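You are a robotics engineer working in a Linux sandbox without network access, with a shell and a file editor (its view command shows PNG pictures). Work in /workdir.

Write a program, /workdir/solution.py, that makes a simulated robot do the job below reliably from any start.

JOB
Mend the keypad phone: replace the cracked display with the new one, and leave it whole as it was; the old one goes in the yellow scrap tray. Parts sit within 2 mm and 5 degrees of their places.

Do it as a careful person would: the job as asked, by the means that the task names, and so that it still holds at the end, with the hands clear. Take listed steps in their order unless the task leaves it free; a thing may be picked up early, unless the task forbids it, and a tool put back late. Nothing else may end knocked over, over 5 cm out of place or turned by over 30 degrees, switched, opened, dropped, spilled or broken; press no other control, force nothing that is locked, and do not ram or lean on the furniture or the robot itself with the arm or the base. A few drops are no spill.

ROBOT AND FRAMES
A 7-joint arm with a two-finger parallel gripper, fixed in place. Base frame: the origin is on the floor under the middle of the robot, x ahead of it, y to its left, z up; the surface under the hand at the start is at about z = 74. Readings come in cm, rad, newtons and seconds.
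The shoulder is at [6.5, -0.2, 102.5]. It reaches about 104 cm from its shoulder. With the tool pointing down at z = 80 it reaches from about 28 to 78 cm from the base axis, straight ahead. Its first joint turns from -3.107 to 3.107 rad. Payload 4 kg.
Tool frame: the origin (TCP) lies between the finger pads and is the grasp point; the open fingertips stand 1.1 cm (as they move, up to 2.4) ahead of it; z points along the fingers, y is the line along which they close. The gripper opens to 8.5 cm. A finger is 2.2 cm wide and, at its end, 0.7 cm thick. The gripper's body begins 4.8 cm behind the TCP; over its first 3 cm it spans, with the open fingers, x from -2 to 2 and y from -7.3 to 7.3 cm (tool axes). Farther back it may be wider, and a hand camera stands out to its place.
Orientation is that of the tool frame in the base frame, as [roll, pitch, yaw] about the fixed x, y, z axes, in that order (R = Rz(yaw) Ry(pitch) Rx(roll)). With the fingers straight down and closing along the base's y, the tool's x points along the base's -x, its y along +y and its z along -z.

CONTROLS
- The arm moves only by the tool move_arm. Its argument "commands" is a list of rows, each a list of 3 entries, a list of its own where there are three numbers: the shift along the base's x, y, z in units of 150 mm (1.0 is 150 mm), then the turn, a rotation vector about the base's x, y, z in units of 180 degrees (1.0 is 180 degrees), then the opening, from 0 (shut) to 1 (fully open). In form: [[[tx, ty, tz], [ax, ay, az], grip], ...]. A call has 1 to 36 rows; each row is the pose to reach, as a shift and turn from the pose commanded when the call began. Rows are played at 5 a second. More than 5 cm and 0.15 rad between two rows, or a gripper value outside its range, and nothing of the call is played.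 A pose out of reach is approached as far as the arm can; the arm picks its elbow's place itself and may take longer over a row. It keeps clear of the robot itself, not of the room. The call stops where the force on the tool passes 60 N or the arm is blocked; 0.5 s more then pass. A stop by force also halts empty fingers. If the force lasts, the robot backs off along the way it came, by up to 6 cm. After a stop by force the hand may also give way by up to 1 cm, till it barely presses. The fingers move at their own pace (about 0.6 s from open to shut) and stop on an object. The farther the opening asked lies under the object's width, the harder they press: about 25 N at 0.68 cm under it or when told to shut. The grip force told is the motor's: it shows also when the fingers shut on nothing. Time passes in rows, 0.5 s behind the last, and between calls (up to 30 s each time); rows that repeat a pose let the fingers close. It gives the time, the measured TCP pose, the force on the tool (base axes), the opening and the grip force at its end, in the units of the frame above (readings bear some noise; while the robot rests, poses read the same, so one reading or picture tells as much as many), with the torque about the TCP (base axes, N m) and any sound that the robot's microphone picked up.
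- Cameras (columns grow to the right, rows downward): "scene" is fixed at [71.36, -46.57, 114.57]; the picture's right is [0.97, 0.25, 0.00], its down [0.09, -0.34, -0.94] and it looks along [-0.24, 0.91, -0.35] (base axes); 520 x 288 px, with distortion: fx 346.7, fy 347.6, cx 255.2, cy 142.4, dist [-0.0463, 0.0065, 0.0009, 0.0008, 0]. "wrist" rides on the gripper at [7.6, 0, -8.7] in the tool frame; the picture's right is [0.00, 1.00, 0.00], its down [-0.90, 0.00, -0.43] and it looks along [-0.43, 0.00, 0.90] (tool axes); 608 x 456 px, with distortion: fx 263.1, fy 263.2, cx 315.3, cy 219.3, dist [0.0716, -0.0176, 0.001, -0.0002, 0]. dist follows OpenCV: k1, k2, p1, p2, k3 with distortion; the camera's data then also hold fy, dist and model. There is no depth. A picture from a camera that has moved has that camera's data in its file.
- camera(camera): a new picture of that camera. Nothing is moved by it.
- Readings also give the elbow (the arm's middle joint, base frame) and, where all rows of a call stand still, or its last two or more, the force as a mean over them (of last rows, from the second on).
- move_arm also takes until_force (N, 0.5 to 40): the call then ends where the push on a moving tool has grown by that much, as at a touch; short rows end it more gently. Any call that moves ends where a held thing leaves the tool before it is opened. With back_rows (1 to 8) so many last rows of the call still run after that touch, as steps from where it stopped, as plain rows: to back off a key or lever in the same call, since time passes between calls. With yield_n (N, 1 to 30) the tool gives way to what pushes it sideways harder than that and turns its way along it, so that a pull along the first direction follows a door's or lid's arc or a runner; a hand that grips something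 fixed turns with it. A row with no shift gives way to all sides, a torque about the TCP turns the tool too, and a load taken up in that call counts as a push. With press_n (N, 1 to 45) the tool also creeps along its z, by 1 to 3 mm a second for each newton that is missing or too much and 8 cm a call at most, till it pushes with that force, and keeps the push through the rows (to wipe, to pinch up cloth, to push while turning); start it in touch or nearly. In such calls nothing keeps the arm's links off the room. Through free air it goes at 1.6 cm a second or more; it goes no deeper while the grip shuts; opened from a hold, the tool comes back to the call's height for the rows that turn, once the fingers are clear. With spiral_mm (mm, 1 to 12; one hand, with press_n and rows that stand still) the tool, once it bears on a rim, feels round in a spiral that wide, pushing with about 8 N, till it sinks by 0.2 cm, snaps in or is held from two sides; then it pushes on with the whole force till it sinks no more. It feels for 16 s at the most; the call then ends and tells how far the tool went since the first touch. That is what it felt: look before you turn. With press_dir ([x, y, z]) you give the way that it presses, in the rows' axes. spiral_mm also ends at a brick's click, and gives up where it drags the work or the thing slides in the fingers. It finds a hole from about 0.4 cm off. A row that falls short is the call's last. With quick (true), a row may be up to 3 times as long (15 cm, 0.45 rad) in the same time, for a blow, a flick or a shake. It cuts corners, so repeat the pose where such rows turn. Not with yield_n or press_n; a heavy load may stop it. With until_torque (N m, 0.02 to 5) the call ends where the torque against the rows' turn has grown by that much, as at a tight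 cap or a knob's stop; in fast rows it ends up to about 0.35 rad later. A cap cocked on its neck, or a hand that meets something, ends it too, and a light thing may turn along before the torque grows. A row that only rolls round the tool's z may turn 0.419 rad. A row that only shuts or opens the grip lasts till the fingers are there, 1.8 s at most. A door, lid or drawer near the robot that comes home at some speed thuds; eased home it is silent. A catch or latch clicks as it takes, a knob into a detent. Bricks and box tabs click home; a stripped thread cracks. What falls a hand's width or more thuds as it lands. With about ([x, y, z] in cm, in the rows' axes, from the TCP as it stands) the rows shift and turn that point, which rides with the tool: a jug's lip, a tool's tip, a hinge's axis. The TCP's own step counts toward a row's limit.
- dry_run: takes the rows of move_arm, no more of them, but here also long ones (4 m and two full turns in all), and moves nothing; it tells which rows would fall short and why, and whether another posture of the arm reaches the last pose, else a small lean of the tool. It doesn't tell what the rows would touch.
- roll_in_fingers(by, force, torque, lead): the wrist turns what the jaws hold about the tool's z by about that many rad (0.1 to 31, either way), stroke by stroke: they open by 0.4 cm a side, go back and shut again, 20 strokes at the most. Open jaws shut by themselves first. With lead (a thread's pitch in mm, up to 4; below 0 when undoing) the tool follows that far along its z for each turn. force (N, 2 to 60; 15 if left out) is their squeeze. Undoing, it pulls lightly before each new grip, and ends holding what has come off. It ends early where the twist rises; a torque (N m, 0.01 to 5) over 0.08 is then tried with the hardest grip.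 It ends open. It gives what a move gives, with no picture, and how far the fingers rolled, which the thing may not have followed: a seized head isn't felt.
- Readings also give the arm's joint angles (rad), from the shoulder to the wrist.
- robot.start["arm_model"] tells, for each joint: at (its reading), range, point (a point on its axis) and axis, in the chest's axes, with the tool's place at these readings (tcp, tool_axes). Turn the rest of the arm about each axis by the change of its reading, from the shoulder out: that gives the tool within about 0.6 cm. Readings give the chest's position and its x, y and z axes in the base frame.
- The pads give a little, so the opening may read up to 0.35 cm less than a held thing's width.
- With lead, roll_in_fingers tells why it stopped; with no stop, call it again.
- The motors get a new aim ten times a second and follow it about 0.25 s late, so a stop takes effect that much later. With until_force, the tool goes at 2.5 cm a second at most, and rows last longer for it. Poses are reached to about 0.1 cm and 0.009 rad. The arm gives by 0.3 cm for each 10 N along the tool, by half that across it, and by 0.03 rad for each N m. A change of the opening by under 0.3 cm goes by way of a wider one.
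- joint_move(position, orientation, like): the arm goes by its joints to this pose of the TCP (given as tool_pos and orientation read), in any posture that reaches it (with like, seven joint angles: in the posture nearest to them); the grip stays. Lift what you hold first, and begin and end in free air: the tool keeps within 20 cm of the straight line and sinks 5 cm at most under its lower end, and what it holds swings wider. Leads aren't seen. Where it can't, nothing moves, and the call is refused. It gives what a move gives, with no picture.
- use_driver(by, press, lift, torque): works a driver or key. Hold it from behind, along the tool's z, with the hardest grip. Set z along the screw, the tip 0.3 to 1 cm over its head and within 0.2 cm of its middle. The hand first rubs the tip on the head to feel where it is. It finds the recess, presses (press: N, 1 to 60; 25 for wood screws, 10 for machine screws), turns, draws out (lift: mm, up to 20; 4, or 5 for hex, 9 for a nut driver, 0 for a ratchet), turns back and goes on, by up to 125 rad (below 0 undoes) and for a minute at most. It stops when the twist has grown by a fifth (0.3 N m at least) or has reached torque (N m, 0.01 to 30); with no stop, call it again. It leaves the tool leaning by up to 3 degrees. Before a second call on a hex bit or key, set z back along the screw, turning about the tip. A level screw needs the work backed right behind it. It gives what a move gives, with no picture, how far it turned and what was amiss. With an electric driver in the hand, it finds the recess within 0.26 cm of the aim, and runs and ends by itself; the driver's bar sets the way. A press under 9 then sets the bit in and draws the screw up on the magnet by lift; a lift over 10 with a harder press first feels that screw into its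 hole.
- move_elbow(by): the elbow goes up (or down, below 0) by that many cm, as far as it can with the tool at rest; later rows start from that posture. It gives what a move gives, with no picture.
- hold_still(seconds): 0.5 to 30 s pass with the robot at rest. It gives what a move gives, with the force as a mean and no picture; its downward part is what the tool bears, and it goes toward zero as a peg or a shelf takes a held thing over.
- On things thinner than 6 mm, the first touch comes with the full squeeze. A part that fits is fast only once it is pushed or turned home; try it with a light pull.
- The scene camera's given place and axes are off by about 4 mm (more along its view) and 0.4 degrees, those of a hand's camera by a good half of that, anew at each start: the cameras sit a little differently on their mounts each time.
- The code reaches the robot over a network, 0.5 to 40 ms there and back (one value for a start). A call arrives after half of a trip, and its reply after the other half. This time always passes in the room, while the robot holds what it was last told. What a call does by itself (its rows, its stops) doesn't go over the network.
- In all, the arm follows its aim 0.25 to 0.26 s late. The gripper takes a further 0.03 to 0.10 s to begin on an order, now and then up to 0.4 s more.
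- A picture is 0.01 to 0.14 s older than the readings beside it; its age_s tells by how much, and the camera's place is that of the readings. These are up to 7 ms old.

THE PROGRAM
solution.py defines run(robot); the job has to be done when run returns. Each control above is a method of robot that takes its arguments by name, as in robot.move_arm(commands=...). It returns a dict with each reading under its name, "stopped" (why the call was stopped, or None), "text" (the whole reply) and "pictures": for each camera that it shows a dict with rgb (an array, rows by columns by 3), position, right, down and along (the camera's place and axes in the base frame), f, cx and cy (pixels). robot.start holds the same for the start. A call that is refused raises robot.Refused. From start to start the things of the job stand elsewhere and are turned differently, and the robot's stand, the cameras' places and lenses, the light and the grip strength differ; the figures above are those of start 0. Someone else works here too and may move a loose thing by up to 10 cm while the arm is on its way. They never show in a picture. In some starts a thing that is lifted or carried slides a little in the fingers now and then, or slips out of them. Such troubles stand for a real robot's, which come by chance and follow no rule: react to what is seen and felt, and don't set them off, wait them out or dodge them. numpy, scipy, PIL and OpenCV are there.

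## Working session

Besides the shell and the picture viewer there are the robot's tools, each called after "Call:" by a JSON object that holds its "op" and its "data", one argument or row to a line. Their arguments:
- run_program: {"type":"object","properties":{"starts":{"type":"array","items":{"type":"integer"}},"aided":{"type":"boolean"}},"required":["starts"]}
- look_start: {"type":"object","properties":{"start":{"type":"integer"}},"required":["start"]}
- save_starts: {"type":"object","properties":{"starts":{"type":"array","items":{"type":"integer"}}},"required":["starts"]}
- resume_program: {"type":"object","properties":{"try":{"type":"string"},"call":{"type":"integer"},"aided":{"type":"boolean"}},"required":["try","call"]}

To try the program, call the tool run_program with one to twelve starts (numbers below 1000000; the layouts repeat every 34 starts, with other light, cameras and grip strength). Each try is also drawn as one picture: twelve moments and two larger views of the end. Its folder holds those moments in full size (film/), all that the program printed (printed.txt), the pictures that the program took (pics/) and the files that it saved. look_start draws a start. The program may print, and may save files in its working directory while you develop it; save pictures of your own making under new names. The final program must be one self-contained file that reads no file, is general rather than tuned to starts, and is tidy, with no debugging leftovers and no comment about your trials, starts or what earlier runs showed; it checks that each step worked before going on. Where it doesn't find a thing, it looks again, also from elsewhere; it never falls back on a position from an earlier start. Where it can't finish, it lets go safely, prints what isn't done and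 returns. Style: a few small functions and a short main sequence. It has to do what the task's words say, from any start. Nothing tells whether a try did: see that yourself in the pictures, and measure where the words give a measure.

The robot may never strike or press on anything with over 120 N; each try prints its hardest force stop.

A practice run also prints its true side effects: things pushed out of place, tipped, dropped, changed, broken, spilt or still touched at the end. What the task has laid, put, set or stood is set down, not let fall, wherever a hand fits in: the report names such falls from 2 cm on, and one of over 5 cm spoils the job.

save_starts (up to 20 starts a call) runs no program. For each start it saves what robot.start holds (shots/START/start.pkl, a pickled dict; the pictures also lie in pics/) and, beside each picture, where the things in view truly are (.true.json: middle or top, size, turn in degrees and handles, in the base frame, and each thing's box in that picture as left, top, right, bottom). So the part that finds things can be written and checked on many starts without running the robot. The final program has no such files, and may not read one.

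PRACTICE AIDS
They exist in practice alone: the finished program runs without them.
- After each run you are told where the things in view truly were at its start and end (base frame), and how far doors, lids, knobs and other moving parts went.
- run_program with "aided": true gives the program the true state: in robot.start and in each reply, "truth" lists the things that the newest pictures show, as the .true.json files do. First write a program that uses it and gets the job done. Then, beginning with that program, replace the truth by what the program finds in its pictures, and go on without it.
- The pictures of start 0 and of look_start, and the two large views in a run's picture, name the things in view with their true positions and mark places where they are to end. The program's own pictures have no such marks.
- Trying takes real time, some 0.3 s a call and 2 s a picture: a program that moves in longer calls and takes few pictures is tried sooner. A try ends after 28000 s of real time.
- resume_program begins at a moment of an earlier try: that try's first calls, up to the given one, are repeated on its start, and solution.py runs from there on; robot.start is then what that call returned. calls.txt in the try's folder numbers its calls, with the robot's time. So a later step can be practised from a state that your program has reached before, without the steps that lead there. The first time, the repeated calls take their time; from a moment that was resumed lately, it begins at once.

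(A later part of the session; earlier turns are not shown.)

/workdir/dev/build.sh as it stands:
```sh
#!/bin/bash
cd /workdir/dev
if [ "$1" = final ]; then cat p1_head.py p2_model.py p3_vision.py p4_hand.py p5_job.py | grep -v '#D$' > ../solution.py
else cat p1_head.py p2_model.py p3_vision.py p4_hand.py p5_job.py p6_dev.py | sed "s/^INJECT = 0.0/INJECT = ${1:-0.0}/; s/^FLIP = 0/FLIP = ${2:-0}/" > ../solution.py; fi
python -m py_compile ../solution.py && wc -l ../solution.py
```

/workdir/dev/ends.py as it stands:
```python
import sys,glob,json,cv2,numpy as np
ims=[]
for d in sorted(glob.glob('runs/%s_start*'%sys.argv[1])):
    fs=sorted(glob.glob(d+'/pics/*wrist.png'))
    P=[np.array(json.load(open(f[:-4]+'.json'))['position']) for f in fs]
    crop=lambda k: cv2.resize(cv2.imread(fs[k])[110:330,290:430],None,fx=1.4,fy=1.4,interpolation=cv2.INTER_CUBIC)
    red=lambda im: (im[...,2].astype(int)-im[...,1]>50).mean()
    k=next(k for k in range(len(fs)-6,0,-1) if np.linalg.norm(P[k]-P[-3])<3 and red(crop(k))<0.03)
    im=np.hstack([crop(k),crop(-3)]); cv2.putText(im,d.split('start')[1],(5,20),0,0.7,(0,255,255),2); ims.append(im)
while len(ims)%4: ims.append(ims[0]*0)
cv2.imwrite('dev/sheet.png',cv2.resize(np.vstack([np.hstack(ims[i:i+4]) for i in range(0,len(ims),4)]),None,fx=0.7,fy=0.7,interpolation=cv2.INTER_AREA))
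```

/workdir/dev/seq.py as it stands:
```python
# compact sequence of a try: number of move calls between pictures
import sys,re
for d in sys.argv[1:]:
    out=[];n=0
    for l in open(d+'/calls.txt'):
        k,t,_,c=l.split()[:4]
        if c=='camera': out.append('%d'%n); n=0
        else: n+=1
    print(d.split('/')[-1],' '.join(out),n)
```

View /workdir/dev/z1.png

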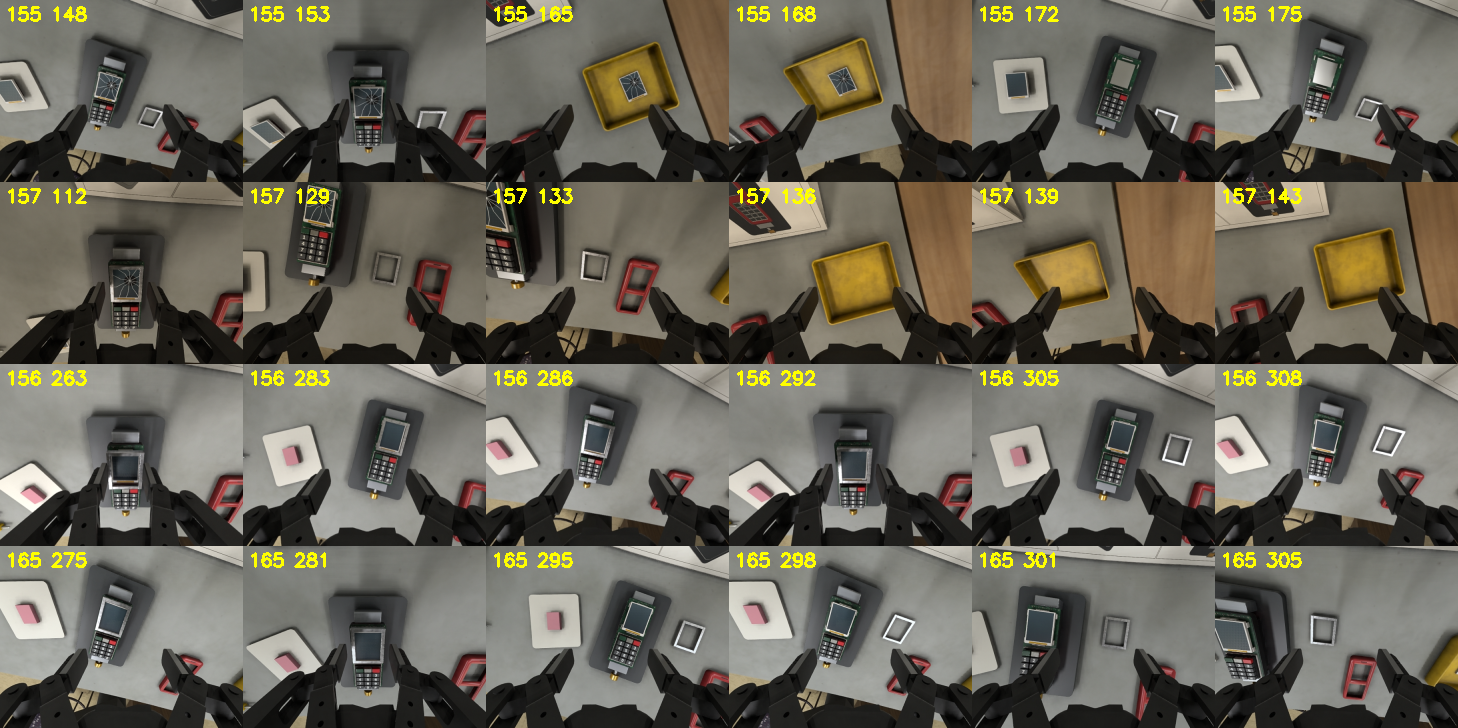

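Call:
{"op": "run_program", "data": {
  "starts": [166,167,168,169,170,171,172,173,174,175,176,183]
}}

```text
start 166: the program ran to its end; ended at 424 s after 344 calls; force stops 0; side effects: none; picture: runs/035_start166/film.png
truly, at the start (base frame, cm): new display middle [25.8, 55.8, 75.5], turned -36.0 degrees; phone keypad middle [34.8, 47.5, 78.1], turned -45.0 degrees; red front shell middle [36.8, 49.5, 77.9], turned -45.0 degrees; cracked display middle [38.5, 51.2, 78.0], turned -45.0 degrees; scrap top [64.3, 21.9, 74.4], turned -45.0 degrees; yellow test plug middle [6.8, 58.6, 74.6], turned 45.0 degrees; blue test plug middle [9.0, 61.4, 74.6], turned 45.0 degrees; purple test plug middle [11.9, 63.4, 74.5], turned 45.0 degrees; display rest middle [25.8, 55.8, 74.6], turned -36.0 degrees; test speaker middle [13.4, 76.4, 78.5], turned -45.0 degrees
truly, at the end (base frame, cm): new display middle [38.5, 51.2, 78.0], turned -45.0 degrees; phone keypad middle [34.8, 47.5, 78.1], turned -45.0 degrees; display retainer middle [38.5, 51.2, 77.9], turned -45.0 degrees; red front shell middle [36.8, 49.5, 77.9], turned -45.0 degrees; cracked display middle [64.2, 22.1, 74.6], turned -45.0 degrees; scrap top [64.3, 21.9, 74.4], turned -45.0 degrees; clamped keypad phone middle [36.7, 49.4, 76.0], turned -45.0 degrees; display rest middle [25.8, 55.8, 74.6], turned -36.0 degrees; repair leaflet middle [58.6, 59.3, 87.3], turned -46.0 degrees; purple test plug middle [11.9, 63.4, 74.5], turned 45.0 degrees; blue test plug middle [9.0, 61.4, 74.6], turned 45.0 degrees; yellow test plug middle [6.8, 58.6, 74.6], turned 45.0 degrees; test speaker middle [13.4, 76.4, 78.5], turned -45.0 degrees; stock carton of wick middle [48.7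, 86.3, 78.2], turned -47.0 degrees; yellow scrap tray middle [64.3, 21.9, 75.2], turned -45.0 degrees; stock carton of fuses middle [44.0, 91.0, 77.3], turned -41.0 degrees
The phone is mended.

start 167: the program ran to its end; ended at 445 s after 354 calls; force stops 0; side effects: none; picture: runs/035_start167/film.png
truly, at the start (base frame, cm): new display middle [39.4, 76.0, 75.5], turned -56.0 degrees; phone keypad middle [41.9, 54.6, 78.1], turned -45.0 degrees; red front shell middle [43.8, 56.6, 77.9], turned -45.0 degrees; cracked display middle [45.5, 58.3, 78.0], turned -45.0 degrees; scrap top [71.4, 29.0, 74.4], turned -45.0 degrees; yellow scrap tray middle [71.4, 29.0, 75.2], turned -45.0 degrees
truly, at the end (base frame, cm): new display middle [45.5, 58.3, 78.0], turned -45.0 degrees; phone keypad middle [41.9, 54.6, 78.1], turned -45.0 degrees; display retainer middle [45.5, 58.3, 77.9], turned -45.0 degrees; red front shell middle [43.8, 56.6, 77.9], turned -45.0 degrees; cracked display middle [71.3, 29.2, 74.6], turned -45.0 degrees; scrap top [71.4, 29.0, 74.4], turned -45.0 degrees; clamped keypad phone middle [43.8, 56.5, 76.0], turned -45.0 degrees; repair leaflet middle [68.3, 60.6, 87.3], turned -44.0 degrees; display rest middle [39.4, 76.0, 74.6], turned -56.0 degrees; purple test plug middle [19.0, 70.5, 74.5], turned 45.0 degrees; blue test plug middle [16.1, 68.5, 74.6], turned 45.0 degrees; yellow test plug middle [13.9, 65.7, 74.6], turned 45.0 degrees; test speaker middle [20.5, 83.4, 78.5], turned -45.0 degrees; stock carton of wick middle [55.8, 93.4, 78.2], turned -47.0 degrees; yellow scrap tray middle [71.4, 29.0, 75.2], turned -45.0 degrees; stock carton of fuses middle [51.1, 98.1, 77.3], turned -41.0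 degrees
The phone is mended.

start 168: the program ran to its end; ended at 446 s after 365 calls; force stops 0; side effects: none; picture: runs/035_start168/film.png
truly, at the start (base frame, cm): new display middle [26.0, 53.0, 75.5], turned -62.0 degrees; phone keypad middle [41.9, 47.5, 78.1], turned -45.0 degrees; red front shell middle [43.8, 49.5, 77.9], turned -45.0 degrees; cracked display middle [45.5, 51.2, 78.0], turned -45.0 degrees; scrap top [71.4, 21.9, 74.4], turned -45.0 degrees; yellow test plug middle [13.9, 58.6, 74.6], turned 45.0 degrees; blue test plug middle [16.0, 61.5, 74.6], turned 45.0 degrees; purple test plug middle [19.0, 63.4, 74.5], turned 45.0 degrees; display rest middle [26.0, 53.0, 74.6], turned -62.0 degrees; test speaker middle [20.5, 76.4, 78.5], turned -45.0 degrees
truly, at the end (base frame, cm): new display middle [45.5, 51.2, 78.0], turned -45.0 degrees; phone keypad middle [41.9, 47.5, 78.1], turned -45.0 degrees; red front shell middle [43.8, 49.5, 77.9], turned -45.0 degrees; cracked display middle [71.5, 21.9, 74.6], turned -45.0 degrees; scrap top [71.4, 21.9, 74.4], turned -45.0 degrees; clamped keypad phone middle [43.8, 49.4, 76.0], turned -45.0 degrees; display rest middle [26.0, 53.0, 74.6], turned -62.0 degrees; repair leaflet middle [68.7, 59.0, 87.3], turned -52.0 degrees; purple test plug middle [19.0, 63.4, 74.5], turned 45.0 degrees; blue test plug middle [16.0, 61.5, 74.6], turned 45.0 degrees; yellow test plug middle [13.9, 58.6, 74.6], turned 45.0 degrees; test speaker middle [20.5, 76.4, 78.5], turned -45.0 degrees; yellow scrap tray middle [71.4, 21.9, 75.2], turned -45.0 degrees; stock carton of fuses middle [51.1, 91.0, 77.3], turned -41.0 degrees
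The phone is mended.

start 169: the program ran to its end; ended at 422 s after 353 calls; force stops 0; side effects: none; picture: runs/035_start169/film.png
truly, at the start (base frame, cm): new display middle [36.8, 53.3, 75.5], turned -37.0 degrees; phone keypad middle [38.3, 36.9, 78.1], turned -45.0 degrees; red front shell middle [40.3, 38.9, 77.9], turned -45.0 degrees; cracked display middle [42.0, 40.6, 78.0], turned -45.0 degrees; scrap top [67.9, 11.3, 74.4], turned -45.0 degrees; yellow test plug middle [10.4, 48.0, 74.6], turned 45.0 degrees; blue test plug middle [12.5, 50.8, 74.6], turned 45.0 degrees; purple test plug middle [15.5, 52.8, 74.5], turned 45.0 degrees; test speaker middle [17.0, 65.8, 78.5], turned -45.0 degrees; display rest middle [36.8, 53.3, 74.6], turned -37.0 degrees; clamped keypad phone middle [40.2, 38.8, 76.0], turned -45.0 degrees
truly, at the end (base frame, cm): new display middle [42.0, 40.5, 78.0], turned -45.0 degrees; phone keypad middle [38.3, 36.9, 78.1], turned -45.0 degrees; display retainer middle [42.0, 40.6, 77.9], turned -45.0 degrees; red front shell middle [40.3, 38.9, 77.9], turned -45.0 degrees; cracked display middle [68.1, 11.4, 74.6], turned -45.0 degrees; scrap top [67.9, 11.3, 74.4], turned -45.0 degrees; clamped keypad phone middle [40.2, 38.8, 76.0], turned -45.0 degrees; display rest middle [36.8, 53.3, 74.6], turned -37.0 degrees; repair leaflet middle [65.3, 50.7, 87.3], turned -44.0 degrees; purple test plug middle [15.5, 52.8, 74.5], turned 45.0 degrees; blue test plug middle [12.5, 50.8, 74.6], turned 45.0 degrees; yellow test plug middle [10.4, 48.0, 74.6], turned 45.0 degrees; test speaker middle [17.0, 65.8, 78.5], turned -45.0 degrees; stock carton of wick middle [52.2, 75.7, 78.2], turned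 -47.0 degrees; yellow scrap tray middle [67.9, 11.3, 75.2], turned -45.0 degrees; stock carton of fuses middle [47.6, 80.4, 77.3], turned -41.0 degrees
The phone is mended.

start 170: the program ran to its end; ended at 413 s after 348 calls; force stops 0; side effects: none; picture: runs/035_start170/film.png
truly, at the start (base frame, cm): new display middle [33.3, 52.7, 75.5], turned -62.0 degrees; phone keypad middle [41.9, 40.5, 78.1], turned -45.0 degrees; display retainer middle [45.5, 44.1, 77.9], turned -45.0 degrees; red front shell middle [43.8, 42.4, 77.9], turned -45.0 degrees; cracked display middle [45.5, 44.1, 78.0], turned -45.0 degrees; scrap top [71.4, 14.9, 74.4], turned -45.0 degrees; clamped keypad phone middle [43.8, 42.4, 76.0], turned -45.0 degrees; yellow scrap tray middle [71.4, 14.9, 75.2], turned -45.0 degrees; display rest middle [33.3, 52.7, 74.6], turned -62.0 degrees
truly, at the end (base frame, cm): new display middle [45.5, 44.1, 78.0], turned -45.0 degrees; phone keypad middle [41.8, 40.5, 78.1], turned -45.0 degrees; red front shell middle [43.8, 42.4, 77.9], turned -45.0 degrees; cracked display middle [71.3, 14.9, 74.6], turned -45.0 degrees; scrap top [71.4, 14.9, 74.4], turned -45.0 degrees; clamped keypad phone middle [43.8, 42.4, 76.0], turned -45.0 degrees; display rest middle [33.3, 52.7, 74.6], turned -62.0 degrees; repair leaflet middle [75.4, 48.3, 87.3], turned -45.0 degrees; purple test plug middle [19.0, 56.4, 74.5], turned 45.0 degrees; blue test plug middle [16.0, 54.4, 74.6], turned 45.0 degrees; yellow test plug middle [13.9, 51.6, 74.6], turned 45.0 degrees; test speaker middle [20.5, 69.3, 78.5], turned -45.0 degrees; stock carton of wick middle [55.8, 79.3, 78.2], turned -47.0 degrees; yellow scrap tray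 middle [71.4, 14.9, 75.2], turned -45.0 degrees; stock carton of fuses middle [51.1, 83.9, 77.3], turned -41.0 degrees
The phone is mended.

start 171: the program ran to its end; ended at 433 s after 359 calls; force stops 0; side effects: none; picture: runs/035_start171/film.png
truly, at the start (base frame, cm): new display middle [28.5, 66.9, 75.5], turned -34.0 degrees; phone keypad middle [38.3, 58.1, 78.1], turned -45.0 degrees; display retainer middle [42.0, 61.8, 77.9], turned -45.0 degrees; red front shell middle [40.3, 60.1, 77.9], turned -45.0 degrees; cracked display middle [42.0, 61.8, 78.0], turned -45.0 degrees; scrap top [67.9, 32.5, 74.4], turned -45.0 degrees; clamped keypad phone middle [40.2, 60.0, 76.0], turned -45.0 degrees; yellow scrap tray middle [67.9, 32.5, 75.2], turned -45.0 degrees
truly, at the end (base frame, cm): new display middle [42.0, 61.8, 78.0], turned -45.0 degrees; phone keypad middle [38.3, 58.1, 78.1], turned -45.0 degrees; display retainer middle [42.0, 61.8, 77.9], turned -45.0 degrees; red front shell middle [40.3, 60.1, 77.9], turned -45.0 degrees; cracked display middle [67.9, 32.6, 74.6], turned -45.0 degrees; scrap top [67.9, 32.5, 74.4], turned -45.0 degrees; clamped keypad phone middle [40.2, 60.0, 76.0], turned -45.0 degrees; display rest middle [28.5, 66.9, 74.6], turned -34.0 degrees; repair leaflet middle [61.8, 67.5, 87.3], turned -47.0 degrees; purple test plug middle [15.5, 74.0, 74.5], turned 45.0 degrees; blue test plug middle [12.5, 72.1, 74.6], turned 45.0 degrees; yellow test plug middle [10.4, 69.2, 74.6], turned 45.0 degrees; test speaker middle [17.0, 87.0, 78.5], turned -45.0 degrees; stock carton of wick middle [52.2, 97.0, 78.2], turned -47.0 degrees; yellow scrap tray middle [67.9, 32.5, 75.2],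 turned -45.0 degrees; stock carton of fuses middle [47.6, 101.6, 77.3], turned -41.0 degrees
The phone is mended.

start 172: the program ran to its end; ended at 501 s after 405 calls; force stops 0; side effects: none; picture: runs/035_start172/film.png
truly, at the start (base frame, cm): new display middle [26.4, 61.3, 75.5], turned -75.0 degrees; phone keypad middle [38.3, 51.1, 78.1], turned -45.0 degrees; red front shell middle [40.3, 53.0, 77.9], turned -45.0 degrees; cracked display middle [42.0, 54.7, 78.0], turned -45.0 degrees; scrap top [67.9, 25.5, 74.4], turned -45.0 degrees; yellow test plug middle [10.4, 62.2, 74.6], turned 45.0 degrees; blue test plug middle [12.5, 65.0, 74.6], turned 45.0 degrees; purple test plug middle [15.5, 67.0, 74.5], turned 45.0 degrees; display rest middle [26.4, 61.3, 74.6], turned -75.0 degrees
truly, at the end (base frame, cm): new display middle [41.9, 54.7, 78.0], turned -45.0 degrees; phone keypad middle [38.3, 51.1, 78.1], turned -45.0 degrees; red front shell middle [40.3, 53.0, 77.9], turned -45.0 degrees; cracked display middle [67.8, 25.3, 74.6], turned -44.0 degrees; scrap top [67.8, 25.4, 74.4], turned -45.0 degrees; clamped keypad phone middle [40.2, 53.0, 76.0], turned -45.0 degrees; display rest middle [26.4, 61.3, 74.6], turned -75.0 degrees; repair leaflet middle [68.4, 56.0, 87.3], turned -46.0 degrees; purple test plug middle [15.5, 67.0, 74.5], turned 45.0 degrees; blue test plug middle [12.5, 65.0, 74.6], turned 45.0 degrees; yellow test plug middle [10.4, 62.2, 74.6], turned 45.0 degrees; test speaker middle [17.0, 79.9, 78.5], turned -45.0 degrees; stock carton of wick middle [52.2, 89.9, 78.2], turned -47.0 degrees; yellow scrap tray middle [67.8, 25.4, 75.2], turned -45.0 degrees; stock carton of fuses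 middle [47.6, 94.5, 77.3], turned -41.0 degrees
Mishap: the front shell has moved
The phone is mended.

start 173: the program ran to its end; ended at 436 s after 369 calls; force stops 0; side effects: none; picture: runs/035_start173/film.png
truly, at the start (base frame, cm): new display middle [35.1, 68.9, 75.5], turned -43.0 degrees; phone keypad middle [41.9, 47.5, 78.1], turned -45.0 degrees; red front shell middle [43.8, 49.5, 77.9], turned -45.0 degrees; cracked display middle [45.5, 51.2, 78.0], turned -45.0 degrees; yellow scrap tray middle [71.4, 21.9, 75.2], turned -45.0 degrees
truly, at the end (base frame, cm): new display middle [45.6, 51.1, 78.0], turned -45.0 degrees; phone keypad middle [41.9, 47.5, 78.1], turned -45.0 degrees; display retainer middle [45.5, 51.2, 77.9], turned -45.0 degrees; red front shell middle [43.8, 49.5, 77.9], turned -45.0 degrees; cracked display middle [71.6, 22.0, 74.6], turned -45.0 degrees; clamped keypad phone middle [43.8, 49.4, 76.0], turned -45.0 degrees; display rest middle [35.1, 68.9, 74.6], turned -43.0 degrees; repair leaflet middle [72.7, 53.7, 87.3], turned -44.0 degrees; purple test plug middle [19.0, 63.4, 74.5], turned 45.0 degrees; blue test plug middle [16.1, 61.4, 74.6], turned 45.0 degrees; yellow test plug middle [13.9, 58.6, 74.6], turned 45.0 degrees; test speaker middle [20.5, 76.4, 78.5], turned -45.0 degrees; stock carton of wick middle [55.8, 86.3, 78.2], turned -47.0 degrees; yellow scrap tray middle [71.4, 21.9, 75.2], turned -45.0 degrees; stock carton of fuses middle [51.1, 91.0, 77.3], turned -41.0 degrees
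The phone is mended.

start 174: the program ran to its end; ended at 417 s after 340 calls; force stops 0; side effects: none; picture: runs/035_start174/film.png
truly, at the start (base frame, cm): new display middle [32.3, 73.3, 75.5], turned -62.0 degrees; phone keypad middle [41.9, 54.6, 78.1], turned -45.0 degrees; red front shell middle [43.8, 56.6, 77.9], turned -45.0 degrees; cracked display middle [45.5, 58.3, 78.0], turned -45.0 degrees; scrap top [71.4, 29.0, 74.4], turned -45.0 degrees; yellow test plug middle [13.9, 65.7, 74.6], turned 45.0 degrees; blue test plug middle [16.1, 68.5, 74.6], turned 45.0 degrees; purple test plug middle [19.0, 70.5, 74.5], turned 45.0 degrees; clamped keypad phone middle [43.8, 56.5, 76.0], turned -45.0 degrees
truly, at the end (base frame, cm): new display middle [45.5, 58.3, 78.0], turned -45.0 degrees; phone keypad middle [41.9, 54.6, 78.1], turned -45.0 degrees; display retainer middle [45.5, 58.3, 77.9], turned -45.0 degrees; red front shell middle [43.8, 56.6, 77.9], turned -45.0 degrees; cracked display middle [71.4, 29.0, 74.6], turned -45.0 degrees; scrap top [71.5, 29.0, 74.4], turned -45.0 degrees; clamped keypad phone middle [43.8, 56.5, 76.0], turned -45.0 degrees; display rest middle [32.3, 73.3, 74.6], turned -62.0 degrees; repair leaflet middle [73.3, 56.0, 87.3], turned -45.0 degrees; purple test plug middle [19.0, 70.5, 74.5], turned 45.0 degrees; blue test plug middle [16.1, 68.5, 74.6], turned 45.0 degrees; yellow test plug middle [13.9, 65.7, 74.6], turned 45.0 degrees; test speaker middle [20.5, 83.4, 78.5], turned -45.0 degrees; yellow scrap tray middle [71.5, 29.0, 75.2], turned -45.0 degrees
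The phone is mended.

start 175: the program ran to its end; ended at 503 s after 413 calls; force stops 0; side effects: none; picture: runs/035_start175/film.png
truly, at the start (base frame, cm): new display middle [18.5, 47.0, 75.5], turned -78.0 degrees; phone keypad middle [34.8, 40.5, 78.1], turned -45.0 degrees; display retainer middle [38.5, 44.1, 77.9], turned -45.0 degrees; red front shell middle [36.8, 42.4, 77.9], turned -45.0 degrees; cracked display middle [38.5, 44.1, 78.0], turned -45.0 degrees; scrap top [64.3, 14.9, 74.4], turned -45.0 degrees; clamped keypad phone middle [36.7, 42.4, 76.0], turned -45.0 degrees; repair leaflet middle [65.8, 48.3, 87.3], turned -38.0 degrees; yellow scrap tray middle [64.3, 14.9, 75.2], turned -45.0 degrees; display rest middle [18.5, 47.0, 74.6], turned -78.0 degrees
truly, at the end (base frame, cm): new display middle [38.5, 44.1, 78.0], turned -45.0 degrees; phone keypad middle [34.8, 40.5, 78.1], turned -45.0 degrees; red front shell middle [36.8, 42.4, 77.9], turned -45.0 degrees; cracked display middle [64.2, 15.1, 74.6], turned -45.0 degrees; scrap top [64.3, 14.9, 74.4], turned -45.0 degrees; clamped keypad phone middle [36.7, 42.4, 76.0], turned -45.0 degrees; display rest middle [18.5, 47.0, 74.6], turned -78.0 degrees; repair leaflet middle [65.8, 48.3, 87.3], turned -38.0 degrees; purple test plug middle [11.9, 56.4, 74.5], turned 45.0 degrees; blue test plug middle [9.0, 54.4, 74.6], turned 45.0 degrees; yellow test plug middle [6.8, 51.5, 74.6], turned 45.0 degrees; test speaker middle [13.4, 69.3, 78.5], turned -45.0 degrees; stock carton of wick middle [48.7, 79.3, 78.2], turned -47.0 degrees; yellow scrap tray middle [64.3, 14.9, 75.2], turned -45.0 degrees; stock carton of fuses middle [44.0, 83.9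, 77.3], turned -41.0 degrees
Mishap: the hand was stopped in row 2: the held thing left the tool
Mishap: the hand was stopped in row 8: the held thing left the tool
The phone is mended.

start 176: the program ran to its end; ended at 458 s after 377 calls; force stops 0; side effects: none; picture: runs/035_start176/film.png
truly, at the start (base frame, cm): new display middle [24.9, 59.3, 75.5], turned -32.0 degrees; phone keypad middle [34.8, 40.5, 78.1], turned -45.0 degrees; display retainer middle [38.5, 44.1, 77.9], turned -45.0 degrees; red front shell middle [36.8, 42.4, 77.9], turned -45.0 degrees; cracked display middle [38.5, 44.1, 78.0], turned -45.0 degrees; scrap top [64.3, 14.9, 74.4], turned -45.0 degrees; clamped keypad phone middle [36.7, 42.4, 76.0], turned -45.0 degrees; repair leaflet middle [62.0, 45.9, 87.3], turned -43.0 degrees; yellow scrap tray middle [64.3, 14.9, 75.2], turned -45.0 degrees
truly, at the end (base frame, cm): new display middle [38.5, 44.1, 78.0], turned -45.0 degrees; phone keypad middle [34.8, 40.5, 78.1], turned -45.0 degrees; red front shell middle [36.8, 42.4, 77.9], turned -45.0 degrees; cracked display middle [64.5, 14.8, 74.6], turned -45.0 degrees; scrap top [64.4, 14.9, 74.4], turned -45.0 degrees; clamped keypad phone middle [36.7, 42.4, 76.0], turned -45.0 degrees; repair leaflet middle [62.0, 45.9, 87.3], turned -43.0 degrees; display rest middle [24.9, 59.3, 74.6], turned -32.0 degrees; purple test plug middle [11.9, 56.4, 74.5], turned 45.0 degrees; blue test plug middle [9.0, 54.4, 74.6], turned 45.0 degrees; yellow test plug middle [6.8, 51.5, 74.6], turned 45.0 degrees; test speaker middle [13.4, 69.3, 78.5], turned -45.0 degrees; stock carton of wick middle [48.7, 79.3, 78.2], turned -47.0 degrees; yellow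 scrap tray middle [64.4, 14.9, 75.2], turned -45.0 degrees; stock carton of fuses middle [44.0, 83.9, 77.3], turned -41.0 degrees
Mishap: the hand was stopped in row 3: the held thing left the tool
The phone is mended.

start 183: the program ran to its end; ended at 623 s after 507 calls; force stops 0; side effects: none; picture: runs/035_start183/film.png
truly, at the start (base frame, cm): new display middle [21.0, 54.6, 75.5], turned -10.0 degrees; phone keypad middle [31.2, 44.0, 78.1], turned -45.0 degrees; red front shell middle [33.2, 46.0, 77.9], turned -45.0 degrees; cracked display middle [34.9, 47.7, 78.0], turned -45.0 degrees; scrap top [60.8, 18.4, 74.4], turned -45.0 degrees; display rest middle [21.0, 54.6, 74.6], turned -10.0 degrees; yellow test plug middle [3.3, 55.1, 74.6], turned 45.0 degrees; blue test plug middle [5.4, 57.9, 74.6], turned 45.0 degrees; purple test plug middle [8.4, 59.9, 74.5], turned 45.0 degrees; clamped keypad phone middle [33.2, 45.9, 76.0], turned -45.0 degrees; test speaker middle [9.9, 72.8, 78.5], turned -45.0 degrees
truly, at the end (base frame, cm): new display middle [34.9, 47.7, 78.0], turned -45.0 degrees; phone keypad middle [31.2, 44.0, 78.1], turned -45.0 degrees; display retainer middle [34.9, 47.7, 77.9], turned -45.0 degrees; red front shell middle [33.2, 46.0, 77.9], turned -45.0 degrees; cracked display middle [60.8, 18.4, 74.6], turned -45.0 degrees; scrap top [60.8, 18.4, 74.4], turned -45.0 degrees; clamped keypad phone middle [33.2, 45.9, 76.0], turned -45.0 degrees; display rest middle [21.0, 54.6, 74.6], turned -10.0 degrees; repair leaflet middle [60.1, 50.4, 87.3], turned -48.0 degrees; purple test plug middle [8.4, 59.9, 74.5], turned 45.0 degrees; blue test plug middle [5.4, 57.9, 74.6], turned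 45.0 degrees; yellow test plug middle [3.3, 55.1, 74.6], turned 45.0 degrees; test speaker middle [9.9, 72.8, 78.5], turned -45.0 degrees; stock carton of wick middle [45.2, 82.8, 78.2], turned -47.0 degrees; yellow scrap tray middle [60.8, 18.4, 75.2], turned -45.0 degrees; stock carton of fuses middle [40.5, 87.5, 77.3], turned -41.0 degrees
Mishap: the retainer has moved
The phone is mended.
```

```bash
cd /workdir; python dev/ends.py 035; python dev/seq.py runs/035_start{170,172,175,176,183}; python - <<'E'
import glob,cv2,numpy as np
ims=[]
for d,ks in (('034_start156',(44,45,46)),('034_start165',(42,43,44))):
    fs=sorted(glob.glob('runs/%s/pics/*wrist.png'%d))
    for j,k in enumerate(ks):
        im=cv2.imread(fs[k]); x,y=((312,262),(372,180),(275,190))[j]
        im=cv2.resize(im[y-80:y+80,x-70:x+70],None,fx=2.8,fy=2.8,interpolation=cv2.INTER_CUBIC); cv2.putText(im,d[-3:]+' '+fs[k].split('/')[-1][:3],(5,20),0,0.6,(0,255,255),2); ims.append(im)
cv2.imwrite('dev/z1.png',np.vstack([np.hstack(ims[:3]),np.hstack(ims[3:])]))
E
```

```text
035_start170 0 0 3 2 2 2 2 2 2 4 12 3 2 2 6 15 3 2 2 8 11 3 2 2 2 2 2 2 6 7 6 2 2 2 2 2 6 6 16 2 2 2 7 6 23 2 3 19 2 2 2 4 6 29 2 6 16
035_start172 0 0 3 2 2 2 2 2 2 5 12 3 2 2 2 2 7 13 2 2 2 4 14 2 2 2 2 2 9 6 6 2 2 2 2 2 5 9 16 2 2 2 5 7 21 2 4 19 2 2 3 6 5 2 2 2 2 2 7 12 2 2 2 5 7 27 2 3 18
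035_start175 0 0 3 2 2 2 2 2 2 3 11 3 2 3 2 2 6 15 2 2 2 4 15 2 2 2 2 2 6 8 7 2 2 2 2 3 6 10 2 2 2 2 2 5 10 2 2 2 2 2 6 9 17 2 2 2 8 7 24 2 3 19 2 2 2 4 7 25 2 3 15
035_start176 0 0 3 2 2 2 2 2 2 5 12 2 2 3 2 2 4 20 2 2 2 4 13 2 2 2 2 2 2 2 5 6 7 2 2 2 2 3 4 6 17 2 2 2 6 8 20 2 5 19 2 2 2 4 8 24 2 4 19 2 5 16
035_start183 0 0 3 2 2 2 2 2 2 6 10 2 3 2 2 2 4 13 2 2 2 4 13 2 2 2 2 2 2 2 5 7 7 2 2 2 2 3 7 6 16 2 2 2 5 10 10 2 2 2 4 6 10 2 2 2 6 6 9 2 2 2 5 5 2 2 3 2 2 4 13 2 2 2 6 6 27 2 3 19 2 2 2 4 7 29 2 3 16
```

View /workdir/dev/z1.png

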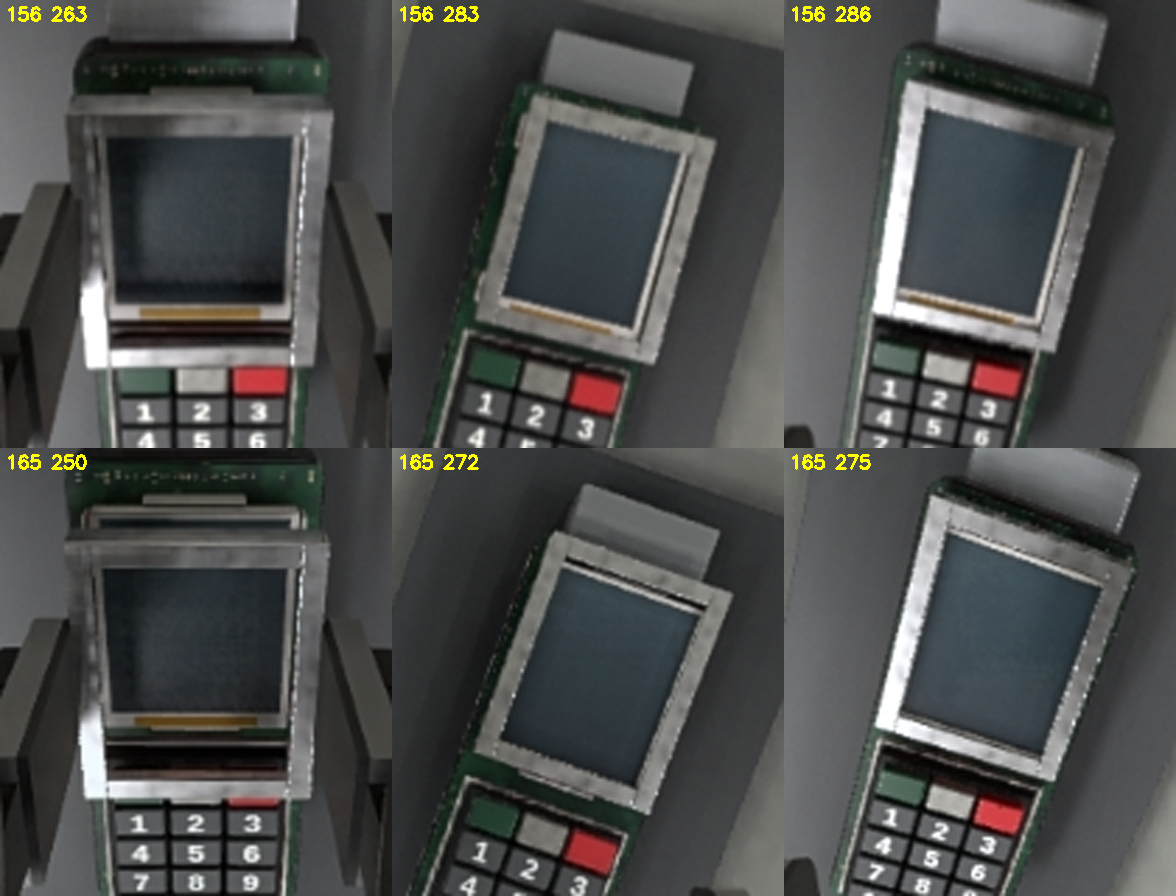

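View /workdir/dev/sheet.png

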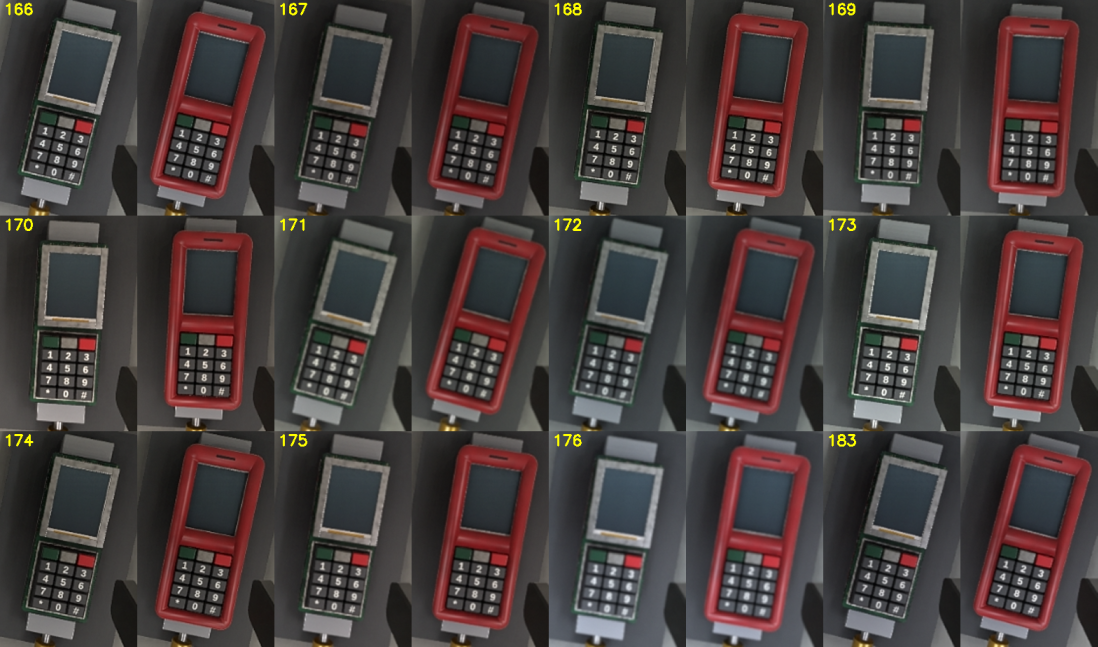

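```bash
cd /workdir; python - <<'E'
import glob,cv2,numpy as np
fs=sorted(glob.glob('runs/035_start183/pics/*wrist.png'))
print([f.split('/')[-1][:3] for f in fs[38:76]])
ims=[]
for k in (45,51,57,70):
    im=cv2.imread(fs[k]); x,y=312,262
    im=cv2.resize(im[y-85:y+85,x-65:x+65],None,fx=2.6,fy=2.6,interpolation=cv2.INTER_CUBIC); cv2.putText(im,fs[k].split('/')[-1][:3],(5,20),0,0.6,(0,255,255),2); ims.append(im)
cv2.imwrite('dev/z1.png',np.hstack(ims))
E
bash dev/build.sh 0 0
```

```text
['207', '226', '229', '232', '235', '242', '254', '266', '269', '272', '275', '281', '288', '301', '304', '307', '310', '318', '325', '336', '339', '342', '345', '352', '358', '361', '364', '368', '372', '375', '380', '395', '398', '401', '404', '411', '419', '448']
1028 ../solution.py
```

View /workdir/dev/z1.png

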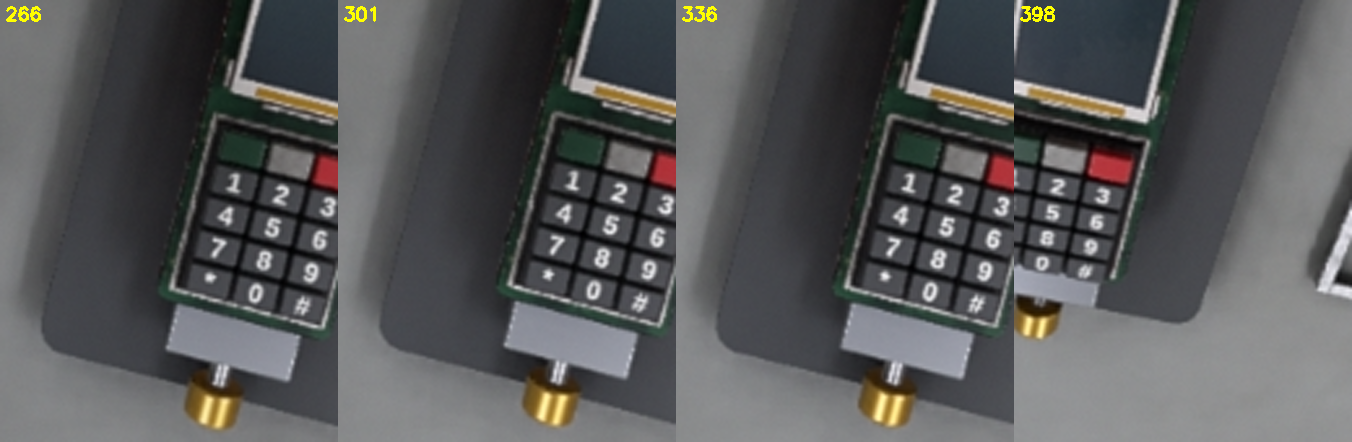

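Call:
{"op": "run_program", "data": {
  "starts": [183],
  "aided": true
}}

```text
start 183: the program ran to its end; ended at 481 s after 406 calls; force stops 0; side effects: none; picture: runs/036_start183/film.png
truly, at the start (base frame, cm): new display middle [21.0, 54.6, 75.5], turned -10.0 degrees; phone keypad middle [31.2, 44.0, 78.1], turned -45.0 degrees; red front shell middle [33.2, 46.0, 77.9], turned -45.0 degrees; cracked display middle [34.9, 47.7, 78.0], turned -45.0 degrees; scrap top [60.8, 18.4, 74.4], turned -45.0 degrees; display rest middle [21.0, 54.6, 74.6], turned -10.0 degrees; yellow test plug middle [3.3, 55.1, 74.6], turned 45.0 degrees; blue test plug middle [5.4, 57.9, 74.6], turned 45.0 degrees; purple test plug middle [8.4, 59.9, 74.5], turned 45.0 degrees; clamped keypad phone middle [33.2, 45.9, 76.0], turned -45.0 degrees; test speaker middle [9.9, 72.8, 78.5], turned -45.0 degrees
truly, at the end (base frame, cm): new display middle [34.9, 47.6, 78.0], turned -45.0 degrees; phone keypad middle [31.2, 44.0, 78.1], turned -45.0 degrees; display retainer middle [34.9, 47.7, 77.9], turned -45.0 degrees; red front shell middle [33.2, 46.0, 77.9], turned -45.0 degrees; cracked display middle [60.9, 18.5, 74.6], turned -45.0 degrees; scrap top [60.8, 18.4, 74.4], turned -45.0 degrees; clamped keypad phone middle [33.1, 45.9, 76.0], turned -45.0 degrees; display rest middle [21.0, 54.6, 74.6], turned -10.0 degrees; repair leaflet middle [60.1, 50.4, 87.3], turned -48.0 degrees; purple test plug middle [8.4, 59.9, 74.5], turned 45.0 degrees; blue test plug middle [5.4, 57.9, 74.6], turned 45.0 degrees; yellow test plug middle [3.3, 55.1, 74.6], turned 45.0 degrees; test speaker middle [9.9, 72.8, 78.5], turned -45.0 degrees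; stock carton of wick middle [45.2, 82.8, 78.2], turned -47.0 degrees; yellow scrap tray middle [60.8, 18.4, 75.2], turned -45.0 degrees; stock carton of fuses middle [40.5, 87.5, 77.3], turned -41.0 degrees
Mishap: the front shell has moved
The phone is mended.
```

```bash
cd /workdir; cp dev/bak/final_c.py solution.py; grep -E "held|REGRIP|HOME|stays phone" runs/036_start183/log.txt | cut -c1-170; python - <<'E'
import glob,cv2,numpy as np
ims=[]
for k in ('254','288','325','419'):
    im=cv2.imread('runs/035_start183/pics/%s_wrist.png'%k); x,y=312,262
    im=cv2.resize(im[y-85:y+85,x-65:x+65],None,fx=2.6,fy=2.6,interpolation=cv2.INTER_CUBIC); cv2.putText(im,k,(5,20),0,0.6,(0,255,255),2); ims.append(im)
cv2.imwrite('dev/z1.png',np.hstack(ims))
E
```

```text
#29 stays phone 0.81 rel [0.02 0.   0.  ] [ 0.  0. -0.] ERR [-0.01  0.06  0.  ] yaw 0.1 tilt 0
#178 stays phone 0.70 rel [ 0.01 -0.04  0.  ] [0. 0. 0.] ERR [-0.01  0.05 -0.  ] yaw 0.1 tilt 0
#178 held new display 0.99 [-0.07  0.01  0.06] [0.1 1.4 0. ] rel [-0.21  2.64  4.91] [0.2 1.4 0.2] ERR [0.05 0.04 0.1 ] yaw 0.3 tilt 2
#222 stays phone 0.69 rel [-0.01 -0.03  0.  ] [ 0.  0. -0.] ERR [-0.02  0.05 -0.  ] yaw 0.0 tilt 0
#222 held retainer 0.89 [ 0.06 -0.02 -0.  ] [-0.5  0.7  0.1] rel [-0.03  2.43  4.83] [-0.1  0.8 -0.2] ERR [-0.05 -0.04  0.03] yaw -0.1 tilt 1
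#252 stays phone 0.71 rel [0.02 0.01 0.  ] [0. 0. 0.] ERR [-0.01  0.08 -0.  ] yaw 0.1 tilt 0
#356 stays phone 0.56 rel [-0.01 -0.01  0.  ] [0.  0.  0.1] ERR [-0.01  0.07 -0.  ] yaw 0.1 tilt 0
#356 held front shell 0.88 [0.03 0.01 0.01] [ 0.5 -0.3  0.1] rel [0.15 0.13 4.73] [ 0.5 -0.3 -0. ] ERR [ 0.07  0.   -0.08] yaw -0.0 tilt 0
#389 stays phone 0.83 rel [ 0.01 -0.04  0.  ] [0.  0.  0.1] ERR [ 0.06  0.09 -0.  ] yaw 0.1 tilt 0
```

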